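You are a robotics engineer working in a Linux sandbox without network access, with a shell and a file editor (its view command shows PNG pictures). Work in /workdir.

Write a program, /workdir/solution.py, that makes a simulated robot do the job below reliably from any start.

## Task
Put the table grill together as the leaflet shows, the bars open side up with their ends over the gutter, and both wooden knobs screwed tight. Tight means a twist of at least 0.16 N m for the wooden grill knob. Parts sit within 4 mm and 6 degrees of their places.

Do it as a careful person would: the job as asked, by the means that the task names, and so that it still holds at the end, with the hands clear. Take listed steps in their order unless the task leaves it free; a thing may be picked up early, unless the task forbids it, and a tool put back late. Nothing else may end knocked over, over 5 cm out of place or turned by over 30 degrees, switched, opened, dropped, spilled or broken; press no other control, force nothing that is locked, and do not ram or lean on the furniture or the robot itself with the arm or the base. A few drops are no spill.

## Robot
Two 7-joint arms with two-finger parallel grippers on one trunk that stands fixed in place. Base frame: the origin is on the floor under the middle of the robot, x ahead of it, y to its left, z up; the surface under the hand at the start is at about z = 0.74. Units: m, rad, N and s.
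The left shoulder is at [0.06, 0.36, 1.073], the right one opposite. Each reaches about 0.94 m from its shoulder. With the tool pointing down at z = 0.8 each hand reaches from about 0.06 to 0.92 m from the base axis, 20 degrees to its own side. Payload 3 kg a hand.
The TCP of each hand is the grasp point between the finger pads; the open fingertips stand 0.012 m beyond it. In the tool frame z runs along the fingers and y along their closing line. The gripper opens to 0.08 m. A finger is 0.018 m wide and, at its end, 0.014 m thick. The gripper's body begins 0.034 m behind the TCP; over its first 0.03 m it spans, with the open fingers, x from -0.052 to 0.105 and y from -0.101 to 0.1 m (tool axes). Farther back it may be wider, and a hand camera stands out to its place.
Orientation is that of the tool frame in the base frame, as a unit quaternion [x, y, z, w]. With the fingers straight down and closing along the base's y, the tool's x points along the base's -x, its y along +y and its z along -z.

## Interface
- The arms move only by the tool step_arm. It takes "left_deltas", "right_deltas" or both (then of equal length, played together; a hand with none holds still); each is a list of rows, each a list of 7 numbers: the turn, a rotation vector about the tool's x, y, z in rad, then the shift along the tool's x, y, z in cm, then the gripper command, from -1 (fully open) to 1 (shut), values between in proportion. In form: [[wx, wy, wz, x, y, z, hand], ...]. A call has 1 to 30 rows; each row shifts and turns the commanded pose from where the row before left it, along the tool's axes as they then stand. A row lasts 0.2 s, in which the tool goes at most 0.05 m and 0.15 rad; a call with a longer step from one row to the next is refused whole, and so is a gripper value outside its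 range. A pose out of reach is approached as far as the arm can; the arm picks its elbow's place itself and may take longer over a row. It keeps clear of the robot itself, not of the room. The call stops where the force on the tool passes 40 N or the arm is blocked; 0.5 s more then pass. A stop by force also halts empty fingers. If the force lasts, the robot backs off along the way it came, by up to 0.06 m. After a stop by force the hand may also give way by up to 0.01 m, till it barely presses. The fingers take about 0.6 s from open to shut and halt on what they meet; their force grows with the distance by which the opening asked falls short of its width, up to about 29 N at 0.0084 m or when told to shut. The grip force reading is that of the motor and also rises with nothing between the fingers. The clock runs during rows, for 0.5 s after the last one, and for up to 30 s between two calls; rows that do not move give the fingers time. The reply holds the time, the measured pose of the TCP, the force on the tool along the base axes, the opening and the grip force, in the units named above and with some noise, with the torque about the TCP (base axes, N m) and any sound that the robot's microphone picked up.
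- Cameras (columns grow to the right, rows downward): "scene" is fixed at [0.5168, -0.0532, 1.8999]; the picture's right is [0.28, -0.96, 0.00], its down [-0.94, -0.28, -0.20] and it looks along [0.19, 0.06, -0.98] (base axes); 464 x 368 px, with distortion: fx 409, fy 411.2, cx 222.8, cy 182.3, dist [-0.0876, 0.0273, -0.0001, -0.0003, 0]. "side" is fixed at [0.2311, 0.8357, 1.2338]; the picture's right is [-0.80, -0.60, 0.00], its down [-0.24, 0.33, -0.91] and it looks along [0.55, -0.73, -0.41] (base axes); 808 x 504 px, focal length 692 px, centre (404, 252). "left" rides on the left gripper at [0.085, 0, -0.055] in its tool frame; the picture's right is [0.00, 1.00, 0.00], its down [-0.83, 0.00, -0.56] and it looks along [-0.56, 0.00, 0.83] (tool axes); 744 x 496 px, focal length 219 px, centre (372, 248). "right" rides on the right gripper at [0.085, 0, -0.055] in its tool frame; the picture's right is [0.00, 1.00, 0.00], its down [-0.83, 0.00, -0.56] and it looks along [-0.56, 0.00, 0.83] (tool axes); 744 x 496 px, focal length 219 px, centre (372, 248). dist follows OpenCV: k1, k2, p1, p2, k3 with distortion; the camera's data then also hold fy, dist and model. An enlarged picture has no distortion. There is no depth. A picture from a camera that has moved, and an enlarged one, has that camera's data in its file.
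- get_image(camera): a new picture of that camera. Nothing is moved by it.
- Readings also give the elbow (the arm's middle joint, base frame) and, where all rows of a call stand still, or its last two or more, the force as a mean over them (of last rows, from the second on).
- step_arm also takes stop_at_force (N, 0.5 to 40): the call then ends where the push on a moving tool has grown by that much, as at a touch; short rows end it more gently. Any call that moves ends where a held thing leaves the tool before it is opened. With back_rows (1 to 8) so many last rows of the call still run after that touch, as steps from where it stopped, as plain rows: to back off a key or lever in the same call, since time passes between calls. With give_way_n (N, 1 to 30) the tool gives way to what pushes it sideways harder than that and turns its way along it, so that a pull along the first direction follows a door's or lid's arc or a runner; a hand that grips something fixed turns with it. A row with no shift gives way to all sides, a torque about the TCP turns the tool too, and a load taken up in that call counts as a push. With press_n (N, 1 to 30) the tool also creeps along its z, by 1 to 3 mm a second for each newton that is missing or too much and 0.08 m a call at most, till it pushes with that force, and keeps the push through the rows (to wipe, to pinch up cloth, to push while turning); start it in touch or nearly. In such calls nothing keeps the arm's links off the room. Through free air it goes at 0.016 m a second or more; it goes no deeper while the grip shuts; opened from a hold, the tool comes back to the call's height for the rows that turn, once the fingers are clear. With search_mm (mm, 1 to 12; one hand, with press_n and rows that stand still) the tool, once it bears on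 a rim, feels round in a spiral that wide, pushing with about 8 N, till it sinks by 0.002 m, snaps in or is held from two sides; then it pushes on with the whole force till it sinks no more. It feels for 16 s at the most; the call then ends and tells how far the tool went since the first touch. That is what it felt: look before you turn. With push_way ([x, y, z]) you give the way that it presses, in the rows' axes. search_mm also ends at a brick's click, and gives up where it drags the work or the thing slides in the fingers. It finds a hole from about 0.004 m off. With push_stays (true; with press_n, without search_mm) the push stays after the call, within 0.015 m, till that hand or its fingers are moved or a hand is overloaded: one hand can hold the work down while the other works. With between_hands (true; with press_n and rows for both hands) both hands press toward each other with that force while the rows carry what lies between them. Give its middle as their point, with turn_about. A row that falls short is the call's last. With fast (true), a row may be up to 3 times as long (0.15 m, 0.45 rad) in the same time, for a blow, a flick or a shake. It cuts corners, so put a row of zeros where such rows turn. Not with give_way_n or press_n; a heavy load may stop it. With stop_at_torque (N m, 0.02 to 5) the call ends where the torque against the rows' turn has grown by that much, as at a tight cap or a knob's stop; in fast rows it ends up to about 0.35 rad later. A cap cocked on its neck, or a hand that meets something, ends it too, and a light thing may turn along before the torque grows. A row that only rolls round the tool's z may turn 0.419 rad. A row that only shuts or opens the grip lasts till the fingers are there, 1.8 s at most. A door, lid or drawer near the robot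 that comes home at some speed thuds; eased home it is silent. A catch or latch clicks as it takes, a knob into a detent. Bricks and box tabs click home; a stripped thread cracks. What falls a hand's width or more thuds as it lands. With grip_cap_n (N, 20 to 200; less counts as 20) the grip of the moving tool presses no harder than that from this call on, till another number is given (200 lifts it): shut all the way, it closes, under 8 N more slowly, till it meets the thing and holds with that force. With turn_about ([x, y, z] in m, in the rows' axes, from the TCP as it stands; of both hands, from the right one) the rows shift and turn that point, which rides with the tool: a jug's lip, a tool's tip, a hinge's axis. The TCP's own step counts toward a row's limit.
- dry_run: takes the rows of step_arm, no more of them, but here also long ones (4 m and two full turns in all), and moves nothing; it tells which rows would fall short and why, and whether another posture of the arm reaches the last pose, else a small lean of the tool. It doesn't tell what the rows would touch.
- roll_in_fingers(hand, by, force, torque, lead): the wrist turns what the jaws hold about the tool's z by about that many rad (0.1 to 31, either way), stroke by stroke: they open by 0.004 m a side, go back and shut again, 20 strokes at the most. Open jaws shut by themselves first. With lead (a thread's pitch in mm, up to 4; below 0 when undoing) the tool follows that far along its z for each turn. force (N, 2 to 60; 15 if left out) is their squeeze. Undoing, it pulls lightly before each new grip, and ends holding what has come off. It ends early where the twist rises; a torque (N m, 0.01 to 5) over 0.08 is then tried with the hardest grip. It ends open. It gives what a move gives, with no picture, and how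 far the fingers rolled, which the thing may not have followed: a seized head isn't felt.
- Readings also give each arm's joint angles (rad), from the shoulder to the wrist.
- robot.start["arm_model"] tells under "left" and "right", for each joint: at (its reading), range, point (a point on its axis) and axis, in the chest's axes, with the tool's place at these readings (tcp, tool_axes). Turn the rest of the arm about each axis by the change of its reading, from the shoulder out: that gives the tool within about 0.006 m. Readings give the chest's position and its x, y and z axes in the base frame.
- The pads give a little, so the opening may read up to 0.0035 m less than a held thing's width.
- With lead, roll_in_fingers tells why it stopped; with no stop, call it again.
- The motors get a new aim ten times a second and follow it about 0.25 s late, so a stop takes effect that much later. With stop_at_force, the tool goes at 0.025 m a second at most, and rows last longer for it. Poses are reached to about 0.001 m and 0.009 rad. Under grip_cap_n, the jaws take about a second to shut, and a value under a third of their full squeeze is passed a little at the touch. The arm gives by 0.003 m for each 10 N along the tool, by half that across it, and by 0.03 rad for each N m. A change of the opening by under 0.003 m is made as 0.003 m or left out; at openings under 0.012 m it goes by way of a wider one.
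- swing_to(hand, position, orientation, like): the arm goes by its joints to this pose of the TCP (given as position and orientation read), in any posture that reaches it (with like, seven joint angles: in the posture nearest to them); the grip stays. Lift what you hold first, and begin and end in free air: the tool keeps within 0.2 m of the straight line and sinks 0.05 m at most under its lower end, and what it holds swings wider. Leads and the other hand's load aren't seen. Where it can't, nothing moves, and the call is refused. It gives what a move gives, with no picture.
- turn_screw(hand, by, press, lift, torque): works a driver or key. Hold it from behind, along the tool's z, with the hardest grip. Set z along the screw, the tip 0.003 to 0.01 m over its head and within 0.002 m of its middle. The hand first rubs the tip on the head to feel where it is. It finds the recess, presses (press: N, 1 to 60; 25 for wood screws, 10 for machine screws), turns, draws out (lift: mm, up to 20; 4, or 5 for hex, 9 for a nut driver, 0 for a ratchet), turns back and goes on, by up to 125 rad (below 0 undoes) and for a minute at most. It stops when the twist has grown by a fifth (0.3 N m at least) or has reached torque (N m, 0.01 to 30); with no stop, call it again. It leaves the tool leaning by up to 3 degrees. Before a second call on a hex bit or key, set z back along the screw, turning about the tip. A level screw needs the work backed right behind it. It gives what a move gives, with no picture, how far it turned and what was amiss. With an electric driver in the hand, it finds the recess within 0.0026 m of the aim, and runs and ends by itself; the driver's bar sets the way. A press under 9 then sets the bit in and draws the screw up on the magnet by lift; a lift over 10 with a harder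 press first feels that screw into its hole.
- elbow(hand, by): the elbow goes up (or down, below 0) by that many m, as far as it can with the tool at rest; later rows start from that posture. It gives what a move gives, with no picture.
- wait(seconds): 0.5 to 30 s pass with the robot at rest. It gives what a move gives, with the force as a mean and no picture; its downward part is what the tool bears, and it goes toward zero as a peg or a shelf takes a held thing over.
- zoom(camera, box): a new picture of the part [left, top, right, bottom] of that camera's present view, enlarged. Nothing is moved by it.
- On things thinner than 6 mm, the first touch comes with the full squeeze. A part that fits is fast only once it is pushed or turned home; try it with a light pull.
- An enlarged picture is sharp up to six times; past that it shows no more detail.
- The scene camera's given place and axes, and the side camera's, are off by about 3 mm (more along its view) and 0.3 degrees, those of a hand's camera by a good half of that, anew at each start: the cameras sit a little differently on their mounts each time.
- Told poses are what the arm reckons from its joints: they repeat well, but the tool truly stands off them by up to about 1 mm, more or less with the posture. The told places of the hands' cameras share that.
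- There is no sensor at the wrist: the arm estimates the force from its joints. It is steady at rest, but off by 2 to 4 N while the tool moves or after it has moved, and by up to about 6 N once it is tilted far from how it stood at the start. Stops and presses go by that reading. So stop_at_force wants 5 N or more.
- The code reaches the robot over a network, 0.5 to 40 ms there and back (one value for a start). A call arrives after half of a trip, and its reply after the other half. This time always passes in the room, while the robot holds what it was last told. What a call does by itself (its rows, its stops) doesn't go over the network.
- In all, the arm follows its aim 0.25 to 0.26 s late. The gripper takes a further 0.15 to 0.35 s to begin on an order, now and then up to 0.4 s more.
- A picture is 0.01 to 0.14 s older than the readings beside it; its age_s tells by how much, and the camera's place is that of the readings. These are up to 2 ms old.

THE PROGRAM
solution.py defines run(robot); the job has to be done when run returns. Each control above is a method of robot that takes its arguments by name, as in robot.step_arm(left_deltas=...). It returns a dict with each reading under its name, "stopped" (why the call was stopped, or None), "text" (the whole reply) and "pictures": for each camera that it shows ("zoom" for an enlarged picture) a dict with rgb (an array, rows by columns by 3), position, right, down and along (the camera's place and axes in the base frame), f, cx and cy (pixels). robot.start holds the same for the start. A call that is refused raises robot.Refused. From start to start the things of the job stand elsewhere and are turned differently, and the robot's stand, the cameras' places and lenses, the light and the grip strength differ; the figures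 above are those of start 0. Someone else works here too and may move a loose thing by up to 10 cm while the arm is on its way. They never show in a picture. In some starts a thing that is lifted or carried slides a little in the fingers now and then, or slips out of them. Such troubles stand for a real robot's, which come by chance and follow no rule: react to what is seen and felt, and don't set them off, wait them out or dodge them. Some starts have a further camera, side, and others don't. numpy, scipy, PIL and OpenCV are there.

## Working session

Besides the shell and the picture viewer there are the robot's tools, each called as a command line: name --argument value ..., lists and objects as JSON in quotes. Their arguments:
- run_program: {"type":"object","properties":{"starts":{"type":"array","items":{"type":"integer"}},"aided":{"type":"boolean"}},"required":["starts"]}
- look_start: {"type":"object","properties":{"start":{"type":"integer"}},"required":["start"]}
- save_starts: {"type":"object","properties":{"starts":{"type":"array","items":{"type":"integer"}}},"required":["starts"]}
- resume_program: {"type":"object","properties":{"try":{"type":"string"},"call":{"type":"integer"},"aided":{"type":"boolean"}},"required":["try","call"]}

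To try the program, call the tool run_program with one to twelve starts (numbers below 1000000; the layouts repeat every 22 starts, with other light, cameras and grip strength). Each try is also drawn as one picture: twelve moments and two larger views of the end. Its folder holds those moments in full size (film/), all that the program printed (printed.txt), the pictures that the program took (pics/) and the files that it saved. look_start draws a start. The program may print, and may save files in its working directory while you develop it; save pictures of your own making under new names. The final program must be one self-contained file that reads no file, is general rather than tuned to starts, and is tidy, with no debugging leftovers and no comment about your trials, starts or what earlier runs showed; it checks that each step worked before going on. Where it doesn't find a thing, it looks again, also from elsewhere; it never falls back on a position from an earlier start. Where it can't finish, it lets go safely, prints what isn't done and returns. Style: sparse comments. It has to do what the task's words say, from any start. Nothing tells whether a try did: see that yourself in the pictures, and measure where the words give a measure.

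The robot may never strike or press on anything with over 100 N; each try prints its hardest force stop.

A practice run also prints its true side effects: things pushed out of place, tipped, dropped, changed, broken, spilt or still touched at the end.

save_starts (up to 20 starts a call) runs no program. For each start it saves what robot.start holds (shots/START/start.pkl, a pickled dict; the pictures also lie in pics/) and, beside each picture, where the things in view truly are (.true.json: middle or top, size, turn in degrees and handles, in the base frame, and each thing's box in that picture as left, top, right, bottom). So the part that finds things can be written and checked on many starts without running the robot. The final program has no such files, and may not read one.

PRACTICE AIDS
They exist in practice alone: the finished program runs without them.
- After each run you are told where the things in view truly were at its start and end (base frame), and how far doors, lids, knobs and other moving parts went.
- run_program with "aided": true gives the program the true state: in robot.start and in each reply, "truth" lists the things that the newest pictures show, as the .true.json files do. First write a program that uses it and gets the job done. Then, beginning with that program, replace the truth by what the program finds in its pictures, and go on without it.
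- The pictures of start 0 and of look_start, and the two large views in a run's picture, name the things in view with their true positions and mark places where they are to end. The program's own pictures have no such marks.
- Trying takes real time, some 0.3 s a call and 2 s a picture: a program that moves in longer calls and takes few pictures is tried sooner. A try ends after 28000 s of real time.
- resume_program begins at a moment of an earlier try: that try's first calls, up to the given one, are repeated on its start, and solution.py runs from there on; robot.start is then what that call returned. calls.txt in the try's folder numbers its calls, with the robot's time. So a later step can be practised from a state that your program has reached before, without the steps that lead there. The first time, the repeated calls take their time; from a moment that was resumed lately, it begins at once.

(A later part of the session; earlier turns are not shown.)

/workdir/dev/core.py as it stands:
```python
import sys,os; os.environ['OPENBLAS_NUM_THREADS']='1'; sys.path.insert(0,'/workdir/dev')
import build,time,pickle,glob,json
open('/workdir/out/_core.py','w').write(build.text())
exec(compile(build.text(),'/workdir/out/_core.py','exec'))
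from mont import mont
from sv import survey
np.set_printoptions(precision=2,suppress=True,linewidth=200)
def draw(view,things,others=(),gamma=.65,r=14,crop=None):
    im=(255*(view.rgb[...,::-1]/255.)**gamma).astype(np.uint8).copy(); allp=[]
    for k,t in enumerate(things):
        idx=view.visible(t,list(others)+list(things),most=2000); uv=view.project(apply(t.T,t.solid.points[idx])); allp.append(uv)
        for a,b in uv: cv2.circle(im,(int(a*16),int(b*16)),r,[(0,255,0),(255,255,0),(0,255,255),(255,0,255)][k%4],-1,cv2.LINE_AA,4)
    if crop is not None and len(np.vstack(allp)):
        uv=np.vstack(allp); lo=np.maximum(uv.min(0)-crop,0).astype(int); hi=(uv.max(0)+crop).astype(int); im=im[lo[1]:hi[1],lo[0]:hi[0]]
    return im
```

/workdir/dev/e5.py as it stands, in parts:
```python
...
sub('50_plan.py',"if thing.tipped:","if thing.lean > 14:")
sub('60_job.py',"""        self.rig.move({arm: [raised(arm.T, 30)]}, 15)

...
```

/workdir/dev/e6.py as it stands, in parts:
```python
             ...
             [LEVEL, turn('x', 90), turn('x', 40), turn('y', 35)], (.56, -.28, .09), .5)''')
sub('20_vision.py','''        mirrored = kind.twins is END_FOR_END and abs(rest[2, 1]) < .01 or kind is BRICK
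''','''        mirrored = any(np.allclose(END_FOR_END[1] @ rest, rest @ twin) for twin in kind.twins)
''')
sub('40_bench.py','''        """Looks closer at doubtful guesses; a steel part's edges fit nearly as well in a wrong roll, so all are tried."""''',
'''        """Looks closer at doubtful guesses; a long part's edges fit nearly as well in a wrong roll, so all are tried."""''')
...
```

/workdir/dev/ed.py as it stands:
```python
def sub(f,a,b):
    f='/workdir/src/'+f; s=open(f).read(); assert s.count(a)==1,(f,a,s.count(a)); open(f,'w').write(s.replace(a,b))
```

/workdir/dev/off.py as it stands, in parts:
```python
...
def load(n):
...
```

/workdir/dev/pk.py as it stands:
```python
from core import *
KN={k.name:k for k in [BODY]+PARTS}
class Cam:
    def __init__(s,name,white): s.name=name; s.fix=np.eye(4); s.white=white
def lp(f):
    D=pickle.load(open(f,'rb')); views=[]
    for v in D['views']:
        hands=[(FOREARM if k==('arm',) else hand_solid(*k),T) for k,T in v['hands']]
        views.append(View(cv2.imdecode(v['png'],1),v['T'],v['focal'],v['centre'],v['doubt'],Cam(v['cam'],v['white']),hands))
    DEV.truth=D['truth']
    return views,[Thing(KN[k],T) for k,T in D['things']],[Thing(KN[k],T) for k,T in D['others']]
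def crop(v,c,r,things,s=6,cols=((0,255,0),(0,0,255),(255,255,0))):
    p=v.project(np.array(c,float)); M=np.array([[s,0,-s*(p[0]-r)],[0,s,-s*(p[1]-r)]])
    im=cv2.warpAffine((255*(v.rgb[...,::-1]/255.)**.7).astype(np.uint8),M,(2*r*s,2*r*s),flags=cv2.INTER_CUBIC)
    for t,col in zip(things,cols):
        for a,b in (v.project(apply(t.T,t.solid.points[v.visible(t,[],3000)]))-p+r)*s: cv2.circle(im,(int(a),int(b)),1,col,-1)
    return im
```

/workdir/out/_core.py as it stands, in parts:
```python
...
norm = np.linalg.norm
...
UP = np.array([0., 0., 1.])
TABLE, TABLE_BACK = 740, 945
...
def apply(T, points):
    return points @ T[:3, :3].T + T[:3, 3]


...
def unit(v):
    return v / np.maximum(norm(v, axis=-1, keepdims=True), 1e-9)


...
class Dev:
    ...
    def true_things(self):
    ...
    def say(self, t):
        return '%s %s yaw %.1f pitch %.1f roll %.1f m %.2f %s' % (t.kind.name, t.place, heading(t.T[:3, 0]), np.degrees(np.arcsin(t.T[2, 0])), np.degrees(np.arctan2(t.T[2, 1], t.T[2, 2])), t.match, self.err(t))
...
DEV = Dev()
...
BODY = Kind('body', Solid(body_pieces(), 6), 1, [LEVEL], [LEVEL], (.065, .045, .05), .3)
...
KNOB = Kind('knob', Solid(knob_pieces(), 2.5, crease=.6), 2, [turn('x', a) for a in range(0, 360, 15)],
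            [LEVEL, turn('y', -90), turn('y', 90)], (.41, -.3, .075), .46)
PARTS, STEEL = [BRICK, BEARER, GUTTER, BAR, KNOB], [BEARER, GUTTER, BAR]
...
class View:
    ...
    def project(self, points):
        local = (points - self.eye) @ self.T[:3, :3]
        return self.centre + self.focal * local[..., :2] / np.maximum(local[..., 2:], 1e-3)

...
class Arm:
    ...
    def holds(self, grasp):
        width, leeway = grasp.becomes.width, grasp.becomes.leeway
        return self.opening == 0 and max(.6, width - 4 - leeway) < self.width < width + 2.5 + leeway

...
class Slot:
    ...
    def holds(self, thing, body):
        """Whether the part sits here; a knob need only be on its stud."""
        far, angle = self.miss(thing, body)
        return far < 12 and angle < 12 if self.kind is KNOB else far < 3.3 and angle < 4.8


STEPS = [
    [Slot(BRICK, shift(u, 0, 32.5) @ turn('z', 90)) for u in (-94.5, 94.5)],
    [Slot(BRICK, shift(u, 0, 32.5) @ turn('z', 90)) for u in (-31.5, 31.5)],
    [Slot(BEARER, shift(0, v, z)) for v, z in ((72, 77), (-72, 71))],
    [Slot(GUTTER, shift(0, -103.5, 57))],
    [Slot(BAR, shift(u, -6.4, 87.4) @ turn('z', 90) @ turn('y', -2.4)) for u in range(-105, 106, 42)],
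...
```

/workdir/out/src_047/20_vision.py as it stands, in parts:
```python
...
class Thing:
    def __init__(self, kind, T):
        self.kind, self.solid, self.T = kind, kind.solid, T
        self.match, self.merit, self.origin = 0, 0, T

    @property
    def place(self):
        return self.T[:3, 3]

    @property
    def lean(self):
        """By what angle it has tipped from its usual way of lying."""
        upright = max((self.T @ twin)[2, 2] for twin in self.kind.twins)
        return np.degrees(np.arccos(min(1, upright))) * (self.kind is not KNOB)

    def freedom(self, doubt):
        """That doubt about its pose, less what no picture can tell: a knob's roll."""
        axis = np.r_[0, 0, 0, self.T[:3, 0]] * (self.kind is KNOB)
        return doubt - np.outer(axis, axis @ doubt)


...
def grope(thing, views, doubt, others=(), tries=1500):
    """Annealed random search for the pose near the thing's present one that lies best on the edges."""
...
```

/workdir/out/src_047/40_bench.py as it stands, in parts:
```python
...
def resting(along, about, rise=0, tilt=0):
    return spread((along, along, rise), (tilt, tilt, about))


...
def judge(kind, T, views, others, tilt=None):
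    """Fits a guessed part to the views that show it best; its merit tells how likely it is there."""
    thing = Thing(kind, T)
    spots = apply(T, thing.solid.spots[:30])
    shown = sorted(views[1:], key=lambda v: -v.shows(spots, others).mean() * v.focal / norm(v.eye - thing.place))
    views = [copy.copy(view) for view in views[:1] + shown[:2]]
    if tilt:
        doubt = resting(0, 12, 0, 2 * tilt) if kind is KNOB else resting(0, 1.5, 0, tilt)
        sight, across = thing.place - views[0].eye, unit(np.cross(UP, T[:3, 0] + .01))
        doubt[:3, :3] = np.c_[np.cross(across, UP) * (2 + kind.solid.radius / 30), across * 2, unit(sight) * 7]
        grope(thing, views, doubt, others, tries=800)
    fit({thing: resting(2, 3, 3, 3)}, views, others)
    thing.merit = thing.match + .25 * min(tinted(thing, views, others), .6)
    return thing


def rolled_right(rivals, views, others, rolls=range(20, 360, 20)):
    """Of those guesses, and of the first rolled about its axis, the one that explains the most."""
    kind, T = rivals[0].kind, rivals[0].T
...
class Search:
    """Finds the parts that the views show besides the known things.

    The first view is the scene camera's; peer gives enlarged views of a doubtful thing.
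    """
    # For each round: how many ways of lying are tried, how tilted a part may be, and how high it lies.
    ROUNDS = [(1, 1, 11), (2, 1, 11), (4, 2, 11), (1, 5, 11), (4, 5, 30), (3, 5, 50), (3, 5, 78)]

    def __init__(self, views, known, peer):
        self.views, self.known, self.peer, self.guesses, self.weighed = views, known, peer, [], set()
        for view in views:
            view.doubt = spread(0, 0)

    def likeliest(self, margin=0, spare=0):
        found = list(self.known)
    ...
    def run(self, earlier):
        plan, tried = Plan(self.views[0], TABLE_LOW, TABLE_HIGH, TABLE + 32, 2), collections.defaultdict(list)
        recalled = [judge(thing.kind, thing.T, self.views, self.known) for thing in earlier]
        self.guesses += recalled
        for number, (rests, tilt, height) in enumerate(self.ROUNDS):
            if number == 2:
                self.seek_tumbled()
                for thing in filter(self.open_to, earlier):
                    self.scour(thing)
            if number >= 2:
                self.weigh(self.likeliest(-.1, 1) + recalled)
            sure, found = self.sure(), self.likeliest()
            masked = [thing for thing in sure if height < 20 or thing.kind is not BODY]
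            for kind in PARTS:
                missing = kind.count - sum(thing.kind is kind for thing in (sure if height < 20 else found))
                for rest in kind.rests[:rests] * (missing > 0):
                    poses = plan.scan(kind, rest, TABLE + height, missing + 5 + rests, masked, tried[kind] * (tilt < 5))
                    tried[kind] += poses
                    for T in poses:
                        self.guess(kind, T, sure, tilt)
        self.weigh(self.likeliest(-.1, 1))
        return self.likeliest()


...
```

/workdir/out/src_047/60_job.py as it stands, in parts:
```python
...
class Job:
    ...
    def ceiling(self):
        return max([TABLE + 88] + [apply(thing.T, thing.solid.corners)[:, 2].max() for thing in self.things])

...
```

```bash
cd /workdir/dev; cat > t.py <<'EOF'
from pk import *
V,T,O=lp('../runs/048_start174/d052_survey.pkl')
print([t for t in DEV.truth if 'bar' in t['name'] and t['centre'][2]>.78])
ims=[]
for v in V:
    c=np.array([650,-55,815.]); p=v.project(c); print(p,v.size)
    if (p>0).all() and (p<v.size).all(): ims.append(crop(v,c,160,[],s=2))
cv2.imwrite('m.png',np.hstack(ims))
EOF
python3 t.py; cd ../runs/047_start174/pics; python3 - <<'EOF'
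import glob,json
for f in sorted(glob.glob('*.json'))[135:175]:
    j=json.load(open(f)); print(f,{k:(v if not isinstance(v,list) else [round(x,2) for x in v]) for k,v in j.items() if k in('camera','position','f','time_s','time')})
EOF
```

```text
[{'name': 'grill bar', 'centre': [0.667, -0.06, 0.82], 'size': [0.024, 0.196, 0.017], 'yaw': -66.0, 'tilt': 66, 'foot_top_z': [0.774, 0.866]}]
[575.28 569.51] [1328 1090]
[-206.39  170.63] [744 496]
[789.48 172.56] [744 496]
[ 73.71 207.74] [744 496]
[563.54 206.42] [744 496]
334_zoom.json {'position': [0.6, -0.18, 1.07], 'f': 1308.0}
335_zoom.json {'position': [0.61, 0.15, 1.07], 'f': 743.6}
336_zoom.json {'position': [0.6, -0.18, 1.07], 'f': 781.0}
337_zoom.json {'position': [0.61, 0.15, 1.07], 'f': 1262.4}
339_zoom.json {'position': [0.6, -0.18, 1.07], 'f': 1262.4}
340_zoom.json {'position': [0.61, 0.15, 1.07], 'f': 719.0}
341_zoom.json {'position': [0.6, -0.18, 1.07], 'f': 743.6}
342_zoom.json {'position': [0.61, 0.15, 1.07], 'f': 631.2}
343_zoom.json {'position': [0.6, -0.18, 1.07], 'f': 623.9}
353_zoom.json {'position': [0.62, -0.2, 1.91], 'f': 1088.5}
354_zoom.json {'position': [0.62, -0.2, 1.91], 'f': 1109.2}
355_zoom.json {'position': [0.62, -0.2, 1.91], 'f': 1132.0}
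356_zoom.json {'position': [0.62, -0.2, 1.91], 'f': 1150.3}
357_zoom.json {'position': [0.62, -0.2, 1.91], 'f': 1133.3}
358_zoom.json {'position': [0.62, -0.2, 1.91], 'f': 1106.8}
359_zoom.json {'position': [0.62, -0.2, 1.91], 'f': 1087.3}
360_zoom.json {'position': [0.62, -0.2, 1.91], 'f': 1083.8}
361_zoom.json {'position': [0.29, 0.49, 1.03], 'f': 768.1}
362_zoom.json {'position': [0.29, -0.49, 1.03], 'f': 728.6}
366_zoom.json {'position': [0.66, 0.34, 1.09], 'f': 367.6}
370_zoom.json {'position': [0.66, -0.32, 1.09], 'f': 366.8}
373_zoom.json {'position': [0.61, 0.18, 1.07], 'f': 262.9}
377_zoom.json {'position': [0.61, -0.15, 1.07], 'f': 264.1}
378_zoom.json {'position': [0.61, 0.18, 1.07], 'f': 802.2}
380_zoom.json {'position': [0.61, -0.15, 1.07], 'f': 802.2}
381_zoom.json {'position': [0.61, 0.18, 1.07], 'f': 782.9}
382_zoom.json {'position': [0.61, -0.15, 1.07], 'f': 786.7}
383_zoom.json {'position': [0.61, 0.18, 1.07], 'f': 695.9}
384_zoom.json {'position': [0.61, -0.15, 1.07], 'f': 747.0}
385_zoom.json {'position': [0.61, 0.18, 1.07], 'f': 709.6}
386_zoom.json {'position': [0.61, -0.15, 1.07], 'f': 709.6}
387_zoom.json {'position': [0.61, 0.18, 1.07], 'f': 743.6}
388_zoom.json {'position': [0.61, -0.15, 1.07], 'f': 782.9}
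389_zoom.json {'position': [0.61, 0.18, 1.07], 'f': 436.0}
390_zoom.json {'position': [0.61, -0.15, 1.07], 'f': 436.0}
391_zoom.json {'position': [0.61, 0.18, 1.07], 'f': 818.3}
393_zoom.json {'position': [0.61, -0.15, 1.07], 'f': 816.3}
394_zoom.json {'position': [0.61, 0.18, 1.07], 'f': 698.9}
395_zoom.json {'position': [0.61, -0.15, 1.07], 'f': 743.6}
396_zoom.json {'position': [0.61, 0.18, 1.07], 'f': 1215.3}
```

View /workdir/dev/m.png

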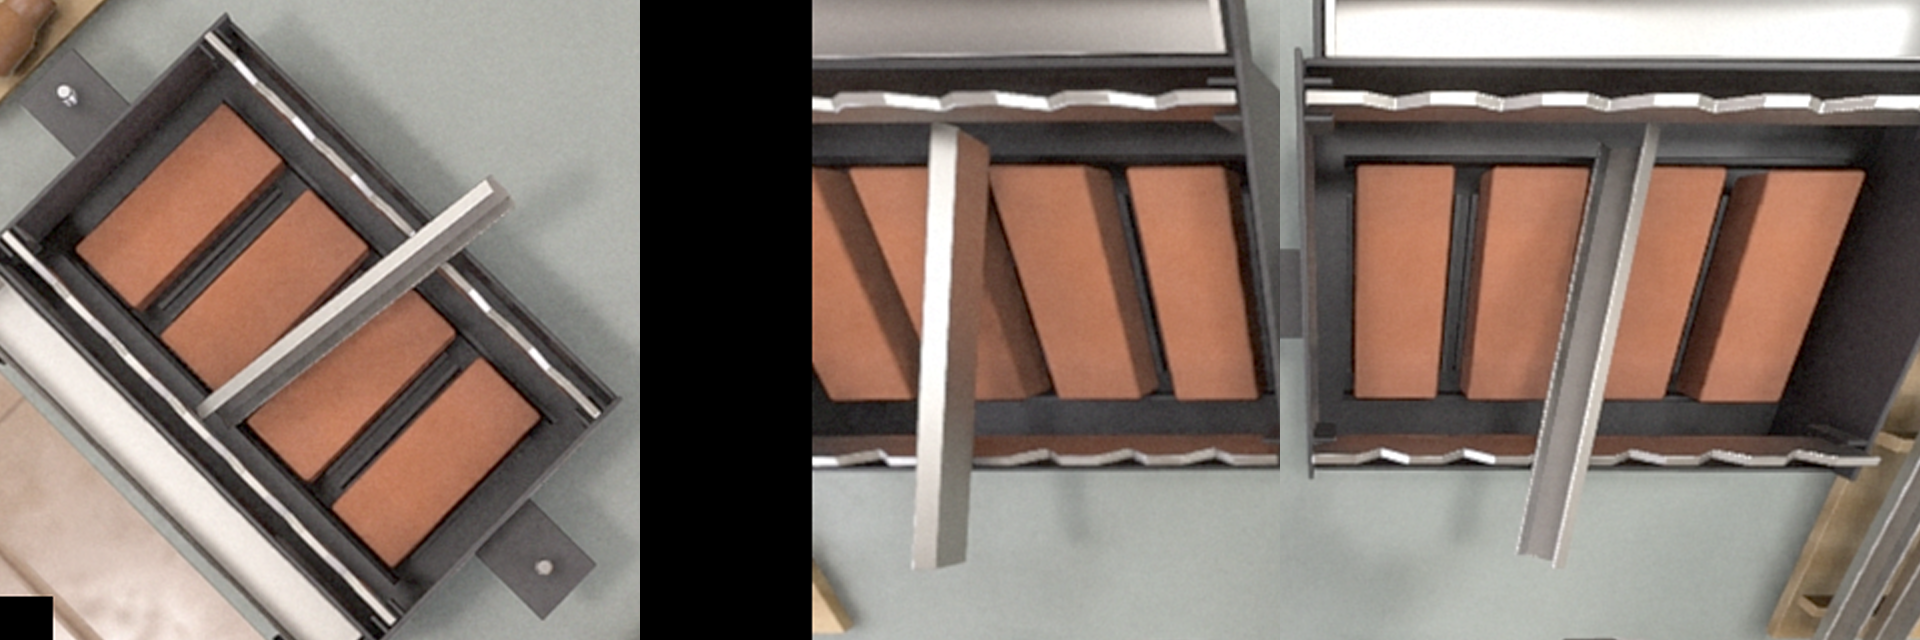

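```bash
cd /workdir/dev; cat > e_tmp.py <<'EOF'
from ed import sub
sub('40_bench.py', '''        doubt = resting(0, 12, 0, 2 * tilt) if kind is KNOB else resting(0, 1.5, 0, tilt)
        sight, across = thing.place - views[0].eye, unit(np.cross(UP, T[:3, 0] + .01))
        doubt[:3, :3] = np.c_[np.cross(across, UP) * (2 + kind.solid.radius / 30), across * 2, unit(sight) * 7]
        grope(thing, views, doubt, others, tries=800)
''', '''        doubt = resting(0, 12, 0, 2 * tilt) if kind is KNOB else resting(0, 1.5, 0, tilt)
        sight, across = unit(thing.place - views[0].eye), unit(np.cross(UP, T[:3, 0] + .01))
        doubt[:3, :3] = np.c_[np.cross(across, UP) * (2 + kind.solid.radius / 30), across * 2, sight * 7]
        if tilt > 10:
            # One view shows neither how high a long part lies nor how it slants.
            doubt[3:, 3:] = np.c_[T[:3, 0], unit(np.cross(sight, T[:3, 0])), sight] * np.radians((tilt, tilt, 1.5))
            doubt[:3, :3] *= 1.5, 1, 2.5
            grope(thing, views, doubt, others, tries=2500)
            return judge(kind, thing.T, views, others, 5)
        grope(thing, views, doubt, others, tries=800)
''')
sub('40_bench.py', "(3, 5, 50), (3, 5, 78)]", "(3, 5, 50), (3, 5, 78), (4, 14, 60)]")
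sub('40_bench.py', '''            masked = [thing for thing in sure if height < 20 or thing.kind is not BODY]
''', '''            masked = [thing for thing in sure if height < 20 or thing.kind is not BODY and thing.top > TABLE + height + 5]
''')
sub('40_bench.py', '''            for kind in PARTS:
                missing''', '''            for kind in PARTS if tilt < 10 else STEEL:
                missing''')
sub('20_vision.py', '''    @property
    def lean(self):''', '''    @property
    def top(self):
        return apply(self.T, self.solid.corners)[:, 2].max()

    @property
    def lean(self):''')
sub('60_job.py', "[apply(thing.T, thing.solid.corners)[:, 2].max() for thing in self.things]", "[thing.top for thing in self.things]")
EOF
python3 e_tmp.py; rm e_tmp.py
cat > t_find.py <<'EOF'
from pk import *
DEV.quiet=True; DEV.log=lambda *a: '-v' in sys.argv and print('   ',*map(DEV.fmt,a))
for f in [a for a in sys.argv[1:] if a[0]!='-']:
    V,T,O=lp(f); t0=time.time()
    known=[T[0]]+[t for t in T[1:] if any(s.kind is t.kind and s.holds(t,T[0]) for step in STEPS for s in step)]
    S=Search(V,known,lambda t:[]); found=S.run(()); tr=DEV.true_things()
    e=lambda t:min(norm(u.place-t.place) for u in tr if u.kind is t.kind)
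    print(f[8:],'%.0fs'%(time.time()-t0),'|'.join('%s %s/%d %.2f e%.0f'%(k.name[:3],sum(e(t)<7 for t in found if t.kind is k),k.count,min([t.merit for t in found if t.kind is k and e(t)<7 and t not in known]+[9]),max([e(t) for t in found if t.kind is k]+[0])) for k in PARTS),[DEV.say(t) for t in found if t.lean>14],flush=True)
    if '-g' in sys.argv:
        for u in tr:
            if not any(t.kind is u.kind and norm(t.place-u.place)<7 for t in found) or u.place[2]>775 and not any(norm(k.place-u.place)<7 for k in known):
                print('  true',u.kind.name,u.place)
                for g in sorted([g for g in S.guesses if g.kind is u.kind and norm(g.place-u.place)<40],key=lambda g:-g.merit)[:6]: print('     ',DEV.say(g),'%.2f'%g.merit)
EOF
python3 t_find.py ../runs/048_start174/d052_survey.pkl -g | cut -c1-250
```

```text
048_start174/d052_survey.pkl 48s bri 4/4 9.00 e2|bea 2/2 9.00 e1|gut 1/1 9.00 e1|bar 5/6 0.56 e109|kno 2/2 0.64 e1 ['bar [571.81 -91.57 778.51] yaw 89.8 pitch 1.7 roll 45.0 m 0.41 err[-95.19 -31.57 -41.49] 66']
  true bar [667. -60. 820.]
```

```bash
cd /workdir; ls; ls out | tail -20; diff -r src out/src_047; wc -l src/*
```

```text
__pycache__
dev
out
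pics
runs
shots
solution.py
src
start0
m0.png
m1.png
m2.png
m7.png
m9.png
p_bar.png
p_bar2.png
p_bearer.png
p_gutter.png
p_gutter2.png
p_knob.png
src_018
src_022
src_024
src_025
src_029
src_034
src_036
src_047
summ.txt
diff -r src/20_vision.py out/src_047/20_vision.py
68,71d67
<     def top(self):
<         return apply(self.T, self.solid.corners)[:, 2].max()
< 
<     @property
diff -r src/40_bench.py out/src_047/40_bench.py
90,97c90,91
<         sight, across = unit(thing.place - views[0].eye), unit(np.cross(UP, T[:3, 0] + .01))
<         doubt[:3, :3] = np.c_[np.cross(across, UP) * (2 + kind.solid.radius / 30), across * 2, sight * 7]
<         if tilt > 10:
<             # One view shows neither how high a long part lies nor how it slants.
<             doubt[3:, 3:] = np.c_[T[:3, 0], unit(np.cross(sight, T[:3, 0])), sight] * np.radians((tilt, tilt, 1.5))
<             doubt[:3, :3] *= 1.5, 1, 2.5
<             grope(thing, views, doubt, others, tries=2500)
<             return judge(kind, thing.T, views, others, 5)
---
>         sight, across = thing.place - views[0].eye, unit(np.cross(UP, T[:3, 0] + .01))
>         doubt[:3, :3] = np.c_[np.cross(across, UP) * (2 + kind.solid.radius / 30), across * 2, unit(sight) * 7]
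144c138
<     ROUNDS = [(1, 1, 11), (2, 1, 11), (4, 2, 11), (1, 5, 11), (4, 5, 30), (3, 5, 50), (3, 5, 78), (4, 14, 60)]
---
>     ROUNDS = [(1, 1, 11), (2, 1, 11), (4, 2, 11), (1, 5, 11), (4, 5, 30), (3, 5, 50), (3, 5, 78)]
218,219c212,213
<             masked = [thing for thing in sure if height < 20 or thing.kind is not BODY and thing.top > TABLE + height + 5]
<             for kind in PARTS if tilt < 10 else STEEL:
---
>             masked = [thing for thing in sure if height < 20 or thing.kind is not BODY]
>             for kind in PARTS:
diff -r src/60_job.py out/src_047/60_job.py
30c30
<         return max([TABLE + 88] + [thing.top for thing in self.things])
---
>         return max([TABLE + 88] + [apply(thing.T, thing.solid.corners)[:, 2].max() for thing in self.things])
    85 src/00_head.py
    81 src/05_dev.py
   217 src/10_shapes.py
   384 src/20_vision.py
   270 src/30_robot.py
   284 src/40_bench.py
   468 src/50_plan.py
   551 src/60_job.py
  2340 total
```

```bash
cd /workdir; cp out/final_047.py solution.py; cat src/00_head.py src/40_bench.py
```

```text
"""Assembles the table grill. Lengths are in mm, angles in degrees, poses are 4 x 4 matrices."""
import collections
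import copy
import functools
import itertools

import cv2
import numpy as np
from numpy.lib.stride_tricks import sliding_window_view
from scipy.spatial import ConvexHull
from scipy.spatial.transform import Rotation

cv2.setNumThreads(1)
RANDOM = np.random.default_rng(0)
norm = np.linalg.norm
inv = np.linalg.inv
UP = np.array([0., 0., 1.])
TABLE, TABLE_BACK = 740, 945
SWING_HEIGHT = TABLE + 270
TIGHT, PITCH = .16, 1.25


# ---------------------------------------------------------------- poses

def pose(place=(0, 0, 0), axes=np.eye(3)):
    T = np.eye(4)
    T[:3, :3], T[:3, 3] = axes, place
    return T


def shift(x=0, y=0, z=0):
    return pose((x, y, z))


def raised(T, height):
    return shift(z=height) @ T


def turn(axis, degrees):
    i, j = {'x': (1, 2), 'y': (2, 0), 'z': (0, 1)}[axis]
    c, s = np.cos(np.radians(degrees)), np.sin(np.radians(degrees))
    T = np.eye(4)
    T[i, i], T[i, j], T[j, i], T[j, j] = c, -s, s, c
    return T


def apply(T, points):
    return points @ T[:3, :3].T + T[:3, 3]


def nudged(T, step):
    """T shifted and turned (in rad) about its own origin, along the base axes."""
    return pose(T[:3, 3] + step[:3], Rotation.from_rotvec(step[3:]).as_matrix() @ T[:3, :3])


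def step_between(A, B):
    return np.r_[B[:3, 3] - A[:3, 3], Rotation.from_matrix(B[:3, :3] @ A[:3, :3].T).as_rotvec()]


def gap(A, B):
    step = step_between(A, B)
    return norm(step[:3]), np.degrees(norm(step[3:]))


def heading(direction):
    return np.degrees(np.arctan2(direction[1], direction[0]))


def wrap(degrees):
    return (degrees + 180) % 360 - 180


def unit(v):
    return v / np.maximum(norm(v, axis=-1, keepdims=True), 1e-9)


def spread(shifts, turns, axes=np.eye(3)):
    """Square root of a pose covariance, from deviations along and about the given axes."""
    root = np.zeros((6, 6))
    root[:3, :3], root[3:, 3:] = axes * shifts, axes * np.radians(turns)
    return root


def grid(low, high, step, z):
    return box(np.arange(low[0], high[0] + 1, step), np.arange(low[1], high[1] + 1, step), [z])


# ---------------------------------------------------------------- what lies where

TABLE_LOW, TABLE_HIGH = (480, -680), (1000, 680)


def resting(along, about, rise=0, tilt=0):
    return spread((along, along, rise), (tilt, tilt, about))


def bottom(solid, T):
    return apply(T, solid.corners)[:, 2].min()


def clearance(solid, T, others, most=10):
    """The least distance from a solid in that pose to those things; below 0 where they overlap."""
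    for other in others:
        between = inv(T) @ other.T
        if norm(between[:3, 3]) < solid.radius + other.solid.radius + most:
            most = solid.nearest(apply(between, other.solid.points), most)
            most = other.solid.nearest(apply(inv(between), solid.points), most)
    return most


def balance_white(view, others):
    """Takes the commonest colour on the middle of the table for the table's."""
    points = grid((570, -300), (900, 300), 12, TABLE)
    colours = chroma(view.colours(points[view.shows(points, others)]))
    white = np.median(colours, 0)
    for radius in (.15, .06, .03, .03):
        off = norm(colours - white, axis=1)
        white = np.median(colours[off <= max(radius, np.percentile(off, 10))], 0)
    view.camera.white = white.astype(np.float32)


def find_body(scene, views, before=None, contents=()):
    """Finds the grill's body, and by it how the scene camera truly stands."""
    brackets = box((-126, -116, -106, 106, 116, 126), (-115, -108, -100), [46.3])

    def brightness(body):
        points = apply(body.T, brackets)
        return np.concatenate([v.colours(points[v.shows(points, [body])])[:, 1] for v in [scene] + views]).mean()

    def inside(body):
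        return [Thing(thing.kind, body.T @ inv(before.T) @ thing.T) for thing in contents]

    def right_way_round(T):
        return min((Thing(BODY, T @ twin) for twin in END_FOR_END),
                   key=lambda body: gap(body.T, before.T)[1] if contents else brightness(body))

    scene.doubt, bodies = spread(0, 0), []
    for T in Plan(scene, (500, -400), (950, 400), TABLE + 72, 4, rim=220).scan(BODY, LEVEL, TABLE, 4 if contents else 2):
        body = right_way_round(T)
        grope(body, [scene], resting(4, 1.2), inside(body), 500)
        fit({body: resting(3, 1, 5)}, [scene], inside(body))
        bodies.append(body)
    body = max(bodies, key=lambda body: body.match)
    told, rough = scene.T @ inv(scene.camera.fix), body.T
    grope(body, views, resting(6, .4, 4), inside(body))
    fit({body: resting(5, 1, 5)}, views, inside(body))
    scene.T, scene.doubt, scene.correction = body.T @ inv(rough) @ scene.T, spread(4, .3), np.zeros(6)
    # Only now do all the views agree well enough to tell on which side the dark brackets are.
    body = right_way_round(body.T)
    fit({body: resting(3, 1, 3)}, views + [scene], inside(body))
    scene.camera.fix = inv(told) @ scene.T
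    return body


def overlap(thing, other):
    if BODY in (thing.kind, other.kind):
        return clearance(thing.solid, thing.T, [other]) < -1.4
    along, off = other.T[:3, 0], thing.place - other.place
    # Long parts that lie in line, one over the other, are one and the same seen twice.
    if thing.kind in STEEL and other.kind in STEEL and abs(along @ thing.T[:3, 0]) > .99:
        if (abs(np.array([along, np.cross(UP, along), UP]) @ off) < (100, 6, 30)).all():
            return True
    inner = apply(inv(other.T) @ thing.T, thing.solid.spots * .75)
    return ((inner @ other.solid.hull[:, :3].T + other.solid.hull[:, 3]).max(1) < 1).mean() > .07


def judge(kind, T, views, others, tilt=None):
    """Fits a guessed part to the views that show it best; its merit tells how likely it is there."""
    thing = Thing(kind, T)
    spots = apply(T, thing.solid.spots[:30])
    shown = sorted(views[1:], key=lambda v: -v.shows(spots, others).mean() * v.focal / norm(v.eye - thing.place))
    views = [copy.copy(view) for view in views[:1] + shown[:2]]
    if tilt:
        doubt = resting(0, 12, 0, 2 * tilt) if kind is KNOB else resting(0, 1.5, 0, tilt)
        sight, across = unit(thing.place - views[0].eye), unit(np.cross(UP, T[:3, 0] + .01))
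        doubt[:3, :3] = np.c_[np.cross(across, UP) * (2 + kind.solid.radius / 30), across * 2, sight * 7]
        if tilt > 10:
            # One view shows neither how high a long part lies nor how it slants.
            doubt[3:, 3:] = np.c_[T[:3, 0], unit(np.cross(sight, T[:3, 0])), sight] * np.radians((tilt, tilt, 1.5))
            doubt[:3, :3] *= 1.5, 1, 2.5
            grope(thing, views, doubt, others, tries=2500)
            return judge(kind, thing.T, views, others, 5)
        grope(thing, views, doubt, others, tries=800)
    fit({thing: resting(2, 3, 3, 3)}, views, others)
    thing.merit = thing.match + .25 * min(tinted(thing, views, others), .6)
    return thing


def rolled_right(rivals, views, others, rolls=range(20, 360, 20)):
    """Of those guesses, and of the first rolled about its axis, the one that explains the most."""
    kind, T = rivals[0].kind, rivals[0].T
    rivals = rivals + [judge(kind, T @ turn('x', roll), views, others, 5) for roll in rolls]
    return max(rivals, key=lambda rival: explained(rival, views, others))


def tumbled_bricks(views, others):
    """Poses, however tilted, in which a brick covers the most of its colour that no known brick accounts for."""
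    shares = []
    for view in views:
        share = likeness(chroma(cv2.blur(view.rgb, (3, 3))) - view.camera.white, (*BRICK.tint[:2], .15)) - .45
        for brick in (thing for thing in others if thing.kind is BRICK):
            outline = cv2.convexHull(view.project(apply(brick.T, 1.1 * brick.solid.corners)).astype(np.int32))
            share = np.minimum(share, cv2.fillConvexPoly(np.ones_like(share), outline, 0))
        shares.append(np.pad(share[1:-1, 1:-1], 1))
    size = np.subtract(TABLE_HIGH, TABLE_LOW) // 4
    plan = cv2.GaussianBlur(views[0].plan_view(TABLE_LOW, size, 4, TABLE + 45, shares[0]), (0, 0), 3)
    peaks = np.argwhere((plan == cv2.dilate(plan, np.ones((25, 25)))) & (plan > .1))
    for peak in sorted(peaks, key=lambda peak: -plan[tuple(peak)])[:3]:
        middle = np.r_[TABLE_LOW + 4 * peak[::-1], TABLE + 45]
        places, turns = middle + RANDOM.normal(size=(6000, 3)) * (15, 15, 20), Rotation.random(6000, RANDOM)
        for width in 6 * .8 ** np.arange(12):
            axes, score = turns.as_matrix().transpose(0, 2, 1), 0
            points, normals = BRICK.solid.spots[:300] @ axes + places[:, None], BRICK.solid.normals[:300] @ axes
            for view, share in zip(views, shares):
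                u, v = np.clip(view.project(points).round(), 0, view.size - 1).astype(int).T
                score += (share[v, u] * np.maximum(0, normals @ unit(view.eye - middle)).T).sum(0)
            best = np.repeat(np.argsort(-score)[:60], 20)
            jitter = RANDOM.normal(size=(len(best), 6)) * width * (np.arange(len(best)) % 20 > 0)[:, None]
            places, turns = places[best] + jitter[:, :3], Rotation.from_rotvec(jitter[:, 3:] / 30) * turns[best]
        yield pose(places[0], turns[0].as_matrix())


class Search:
    """Finds the parts that the views show besides the known things.

    The first view is the scene camera's; peer gives enlarged views of a doubtful thing.
    """
    # For each round: how many ways of lying are tried, how tilted a part may be, and how high it lies.
    ROUNDS = [(1, 1, 11), (2, 1, 11), (4, 2, 11), (1, 5, 11), (4, 5, 30), (3, 5, 50), (3, 5, 78), (4, 14, 60)]

    def __init__(self, views, known, peer):
        self.views, self.known, self.peer, self.guesses, self.weighed = views, known, peer, [], set()
        for view in views:
            view.doubt = spread(0, 0)

    def likeliest(self, margin=0, spare=0):
        found = list(self.known)
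        for guess in sorted(self.guesses, key=lambda guess: guess.kind.merit - guess.merit):
            wanted = sum(thing.kind is guess.kind for thing in found) < guess.kind.count + spare
            if wanted and guess.merit > guess.kind.merit + margin and not any(overlap(guess, thing) for thing in found):
                found.append(guess)
        return found

    def sure(self):
        return [thing for thing in self.likeliest(.06)
                if thing in self.known or thing in self.weighed or thing.lean < 5]

    def guess(self, kind, T, others, tilt):
        guess = judge(kind, T, self.views, others, tilt)
        self.guesses.append(guess)
        # A bearer looks much the same a notch farther on, and a knob end for end.
        if kind is BEARER and guess.merit > .45:
            self.guesses += [judge(kind, guess.T @ shift(notch), self.views, others) for notch in (-42, 42)]
        if kind is KNOB and .2 < guess.merit < .6:
            self.guesses.append(judge(kind, guess.T @ turn('z', 180), self.views, others, max(tilt, 3)))

    def open_to(self, guess):
        """Whether a part of that kind is still sought, and none has surely been found in that place."""
        sure = self.sure()
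        wanted = sum(thing.kind is guess.kind for thing in sure) < guess.kind.count
        return wanted and not any(overlap(guess, thing) for thing in sure)

    def weigh(self, guesses):
        """Looks closer at doubtful guesses; a long part's edges fit nearly as well in a wrong roll, so all are tried."""
        for guess in guesses:
            if guess in self.guesses and guess not in self.weighed and self.open_to(guess):
                views, sure = self.views + self.peer(guess), self.sure()
                rivals = [other for other in self.guesses if other.kind is guess.kind and overlap(guess, other)]
                best = guess if guess.kind is KNOB else rolled_right([guess] + rivals, views, sure)
                best = judge(best.kind, best.T, views, sure)
                DEV.log('  weighed', DEV.say(guess), guess.merit, '->', DEV.say(best), best.merit)  # DEV
                self.guesses = [other for other in self.guesses if other in sure or other not in rivals] + [best]
                self.weighed.add(best)

    def scour(self, thing):
        """Seeks a part round about where it was last, in each view that shows that place."""
        sure, middle = self.sure(), thing.place[:2]
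        for view in self.views:
            if view.shows(thing.place[None])[0]:
                plan = Plan(view, middle - 70, middle + 70, TABLE + 28, 2)
                for rest in thing.kind.rests:
                    for T in plan.scan(thing.kind, rest, TABLE + 14, 2, sure):
                        self.guess(thing.kind, T, sure, 5)

    def seek_tumbled(self):
        sure = self.sure()
        if sum(thing.kind is BRICK for thing in sure) < BRICK.count:
            for T, roll in itertools.product(tumbled_bricks(self.views, sure), range(0, 180, 20)):
                self.guess(BRICK, T @ turn('x', roll), sure, 5)

    def run(self, earlier):
        plan, tried = Plan(self.views[0], TABLE_LOW, TABLE_HIGH, TABLE + 32, 2), collections.defaultdict(list)
        recalled = [judge(thing.kind, thing.T, self.views, self.known) for thing in earlier]
        self.guesses += recalled
        for number, (rests, tilt, height) in enumerate(self.ROUNDS):
            if number == 2:
                self.seek_tumbled()
                for thing in filter(self.open_to, earlier):
                    self.scour(thing)
            if number >= 2:
                self.weigh(self.likeliest(-.1, 1) + recalled)
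            sure, found = self.sure(), self.likeliest()
            masked = [thing for thing in sure if height < 20 or thing.kind is not BODY and thing.top > TABLE + height + 5]
            for kind in PARTS if tilt < 10 else STEEL:
                missing = kind.count - sum(thing.kind is kind for thing in (sure if height < 20 else found))
                for rest in kind.rests[:rests] * (missing > 0):
                    poses = plan.scan(kind, rest, TABLE + height, missing + 5 + rests, masked, tried[kind] * (tilt < 5))
                    tried[kind] += poses
                    for T in poses:
                        self.guess(kind, T, sure, tilt)
        self.weigh(self.likeliest(-.1, 1))
        return self.likeliest()


class Room:
    """How far each place on the table is from its edge and from all that stands there but the things of the job."""
    STEP = 4

    def __init__(self, scene, things, before=None):
        corners = np.vstack([apply(thing.T, thing.solid.corners)[:, :2] for thing in things])
        self.ground = before.ground if before else ConvexHull(corners).equations
        size = np.subtract(TABLE_HIGH, TABLE_LOW) // self.STEP
        rgb = scene.plan_view(TABLE_LOW, size, self.STEP, TABLE, cv2.blur(scene.rgb, (3, 3)))
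        bare = (likeness(chroma(rgb) - scene.camera.white, TABLE_TINT) > .1) & (rgb.min(2) > 0)
        points = grid(TABLE_LOW, np.subtract(TABLE_HIGH, self.STEP), self.STEP, TABLE)
        free = bare | (abs(apply(inv(things[0].T), points)[:, :2]) < (149, 94)).all(1).reshape(size).T
        knobs = np.zeros_like(free)
        for thing in things:
            back = inv(thing.T)
            hidden = thing.solid.hides(apply(back, scene.eye), apply(back, points), 6).reshape(size).T
            free |= hidden & (bottom(thing.solid, thing.T) < TABLE + 4 or thing.place[2] > TABLE + 45)
            knobs |= hidden & (thing.kind is KNOB)
        _, patches, sizes, _ = cv2.connectedComponentsWithStats(cv2.medianBlur(np.uint8(~free & ~knobs), 5))
        self.patches = [points[patches.T.ravel() == k, :2] for k in range(1, len(sizes)) if sizes[k, cv2.CC_STAT_AREA] > 400]
        free = cv2.medianBlur(free.astype(np.uint8), 5)
        edge = int(np.median(free[len(free) // 5:-len(free) // 5].argmax(1)))
        free[:, :edge], self.front = 0, TABLE_LOW[0] + self.STEP * edge
        self.distances = self.STEP * cv2.distanceTransform(np.pad(free, 1), cv2.DIST_L2, 5)[1:-1, 1:-1]
        cv2.imwrite('room.png', np.hstack([rgb[..., ::-1], np.repeat(np.clip(self.distances * 2 + 60. * free, 0, 255)[..., None], 3, 2).astype(np.uint8)]))  # DEV

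    def around(self, points):
        cells = np.round((points[..., :2] - TABLE_LOW) / self.STEP).astype(int)
        cells = np.clip(cells, 0, np.array(self.distances.shape[::-1]) - 1)
        return self.distances[cells[..., 1], cells[..., 0]]

    def beyond(self, points):
        """How far those points are beyond the ground that the parts first stood on, where there may be taller things."""
        return np.maximum(0, (points[:, :2] @ self.ground[:, :2].T + self.ground[:, 2]).max(1))

    def overhang(self, T):
        return self.beyond(apply(T, box([0], (-101, 101), [-34]))).max()

    def admits(self, T):
        """Whether all of the hand stays over that ground or well over bare table."""
        corners = apply(T, hand_solid(80).corners)
        return ((self.beyond(corners) == 0) | (self.around(corners) > 30) | (corners[:, 2] > TABLE + 200)).all()

    def obstructs(self, T, opening):
        """Whether the fingertips come down to the table where it is not bare."""
        tips = apply(T, box((-9, 9), np.outer((-1, 1), (opening / 2, opening / 2 + 14)).ravel(), (0, 12)))
        return (self.around(tips[tips[:, 2] < TABLE + 13]) <= self.STEP).any()

    def brink(self, knob, move=0):
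        """How far a knob, shifted by move, stays from the edge of the board it lies on if it rolls a little."""
        if abs(knob.T[2, 0]) > .5 or not TABLE + 22 < knob.place[2] < TABLE + 35 or not self.patches:
            return np.inf
        sides = ConvexHull(min(self.patches, key=lambda patch: norm(patch - knob.place[:2], axis=1).min())).equations
        ends = apply(knob.T, np.array([5, 0, 0])) + move + np.outer((-16, 16), unit(np.cross(UP, knob.T[:3, 0])))
        return -(ends[:, :2] @ sides[:, :2].T + sides[:, 2]).max()
```

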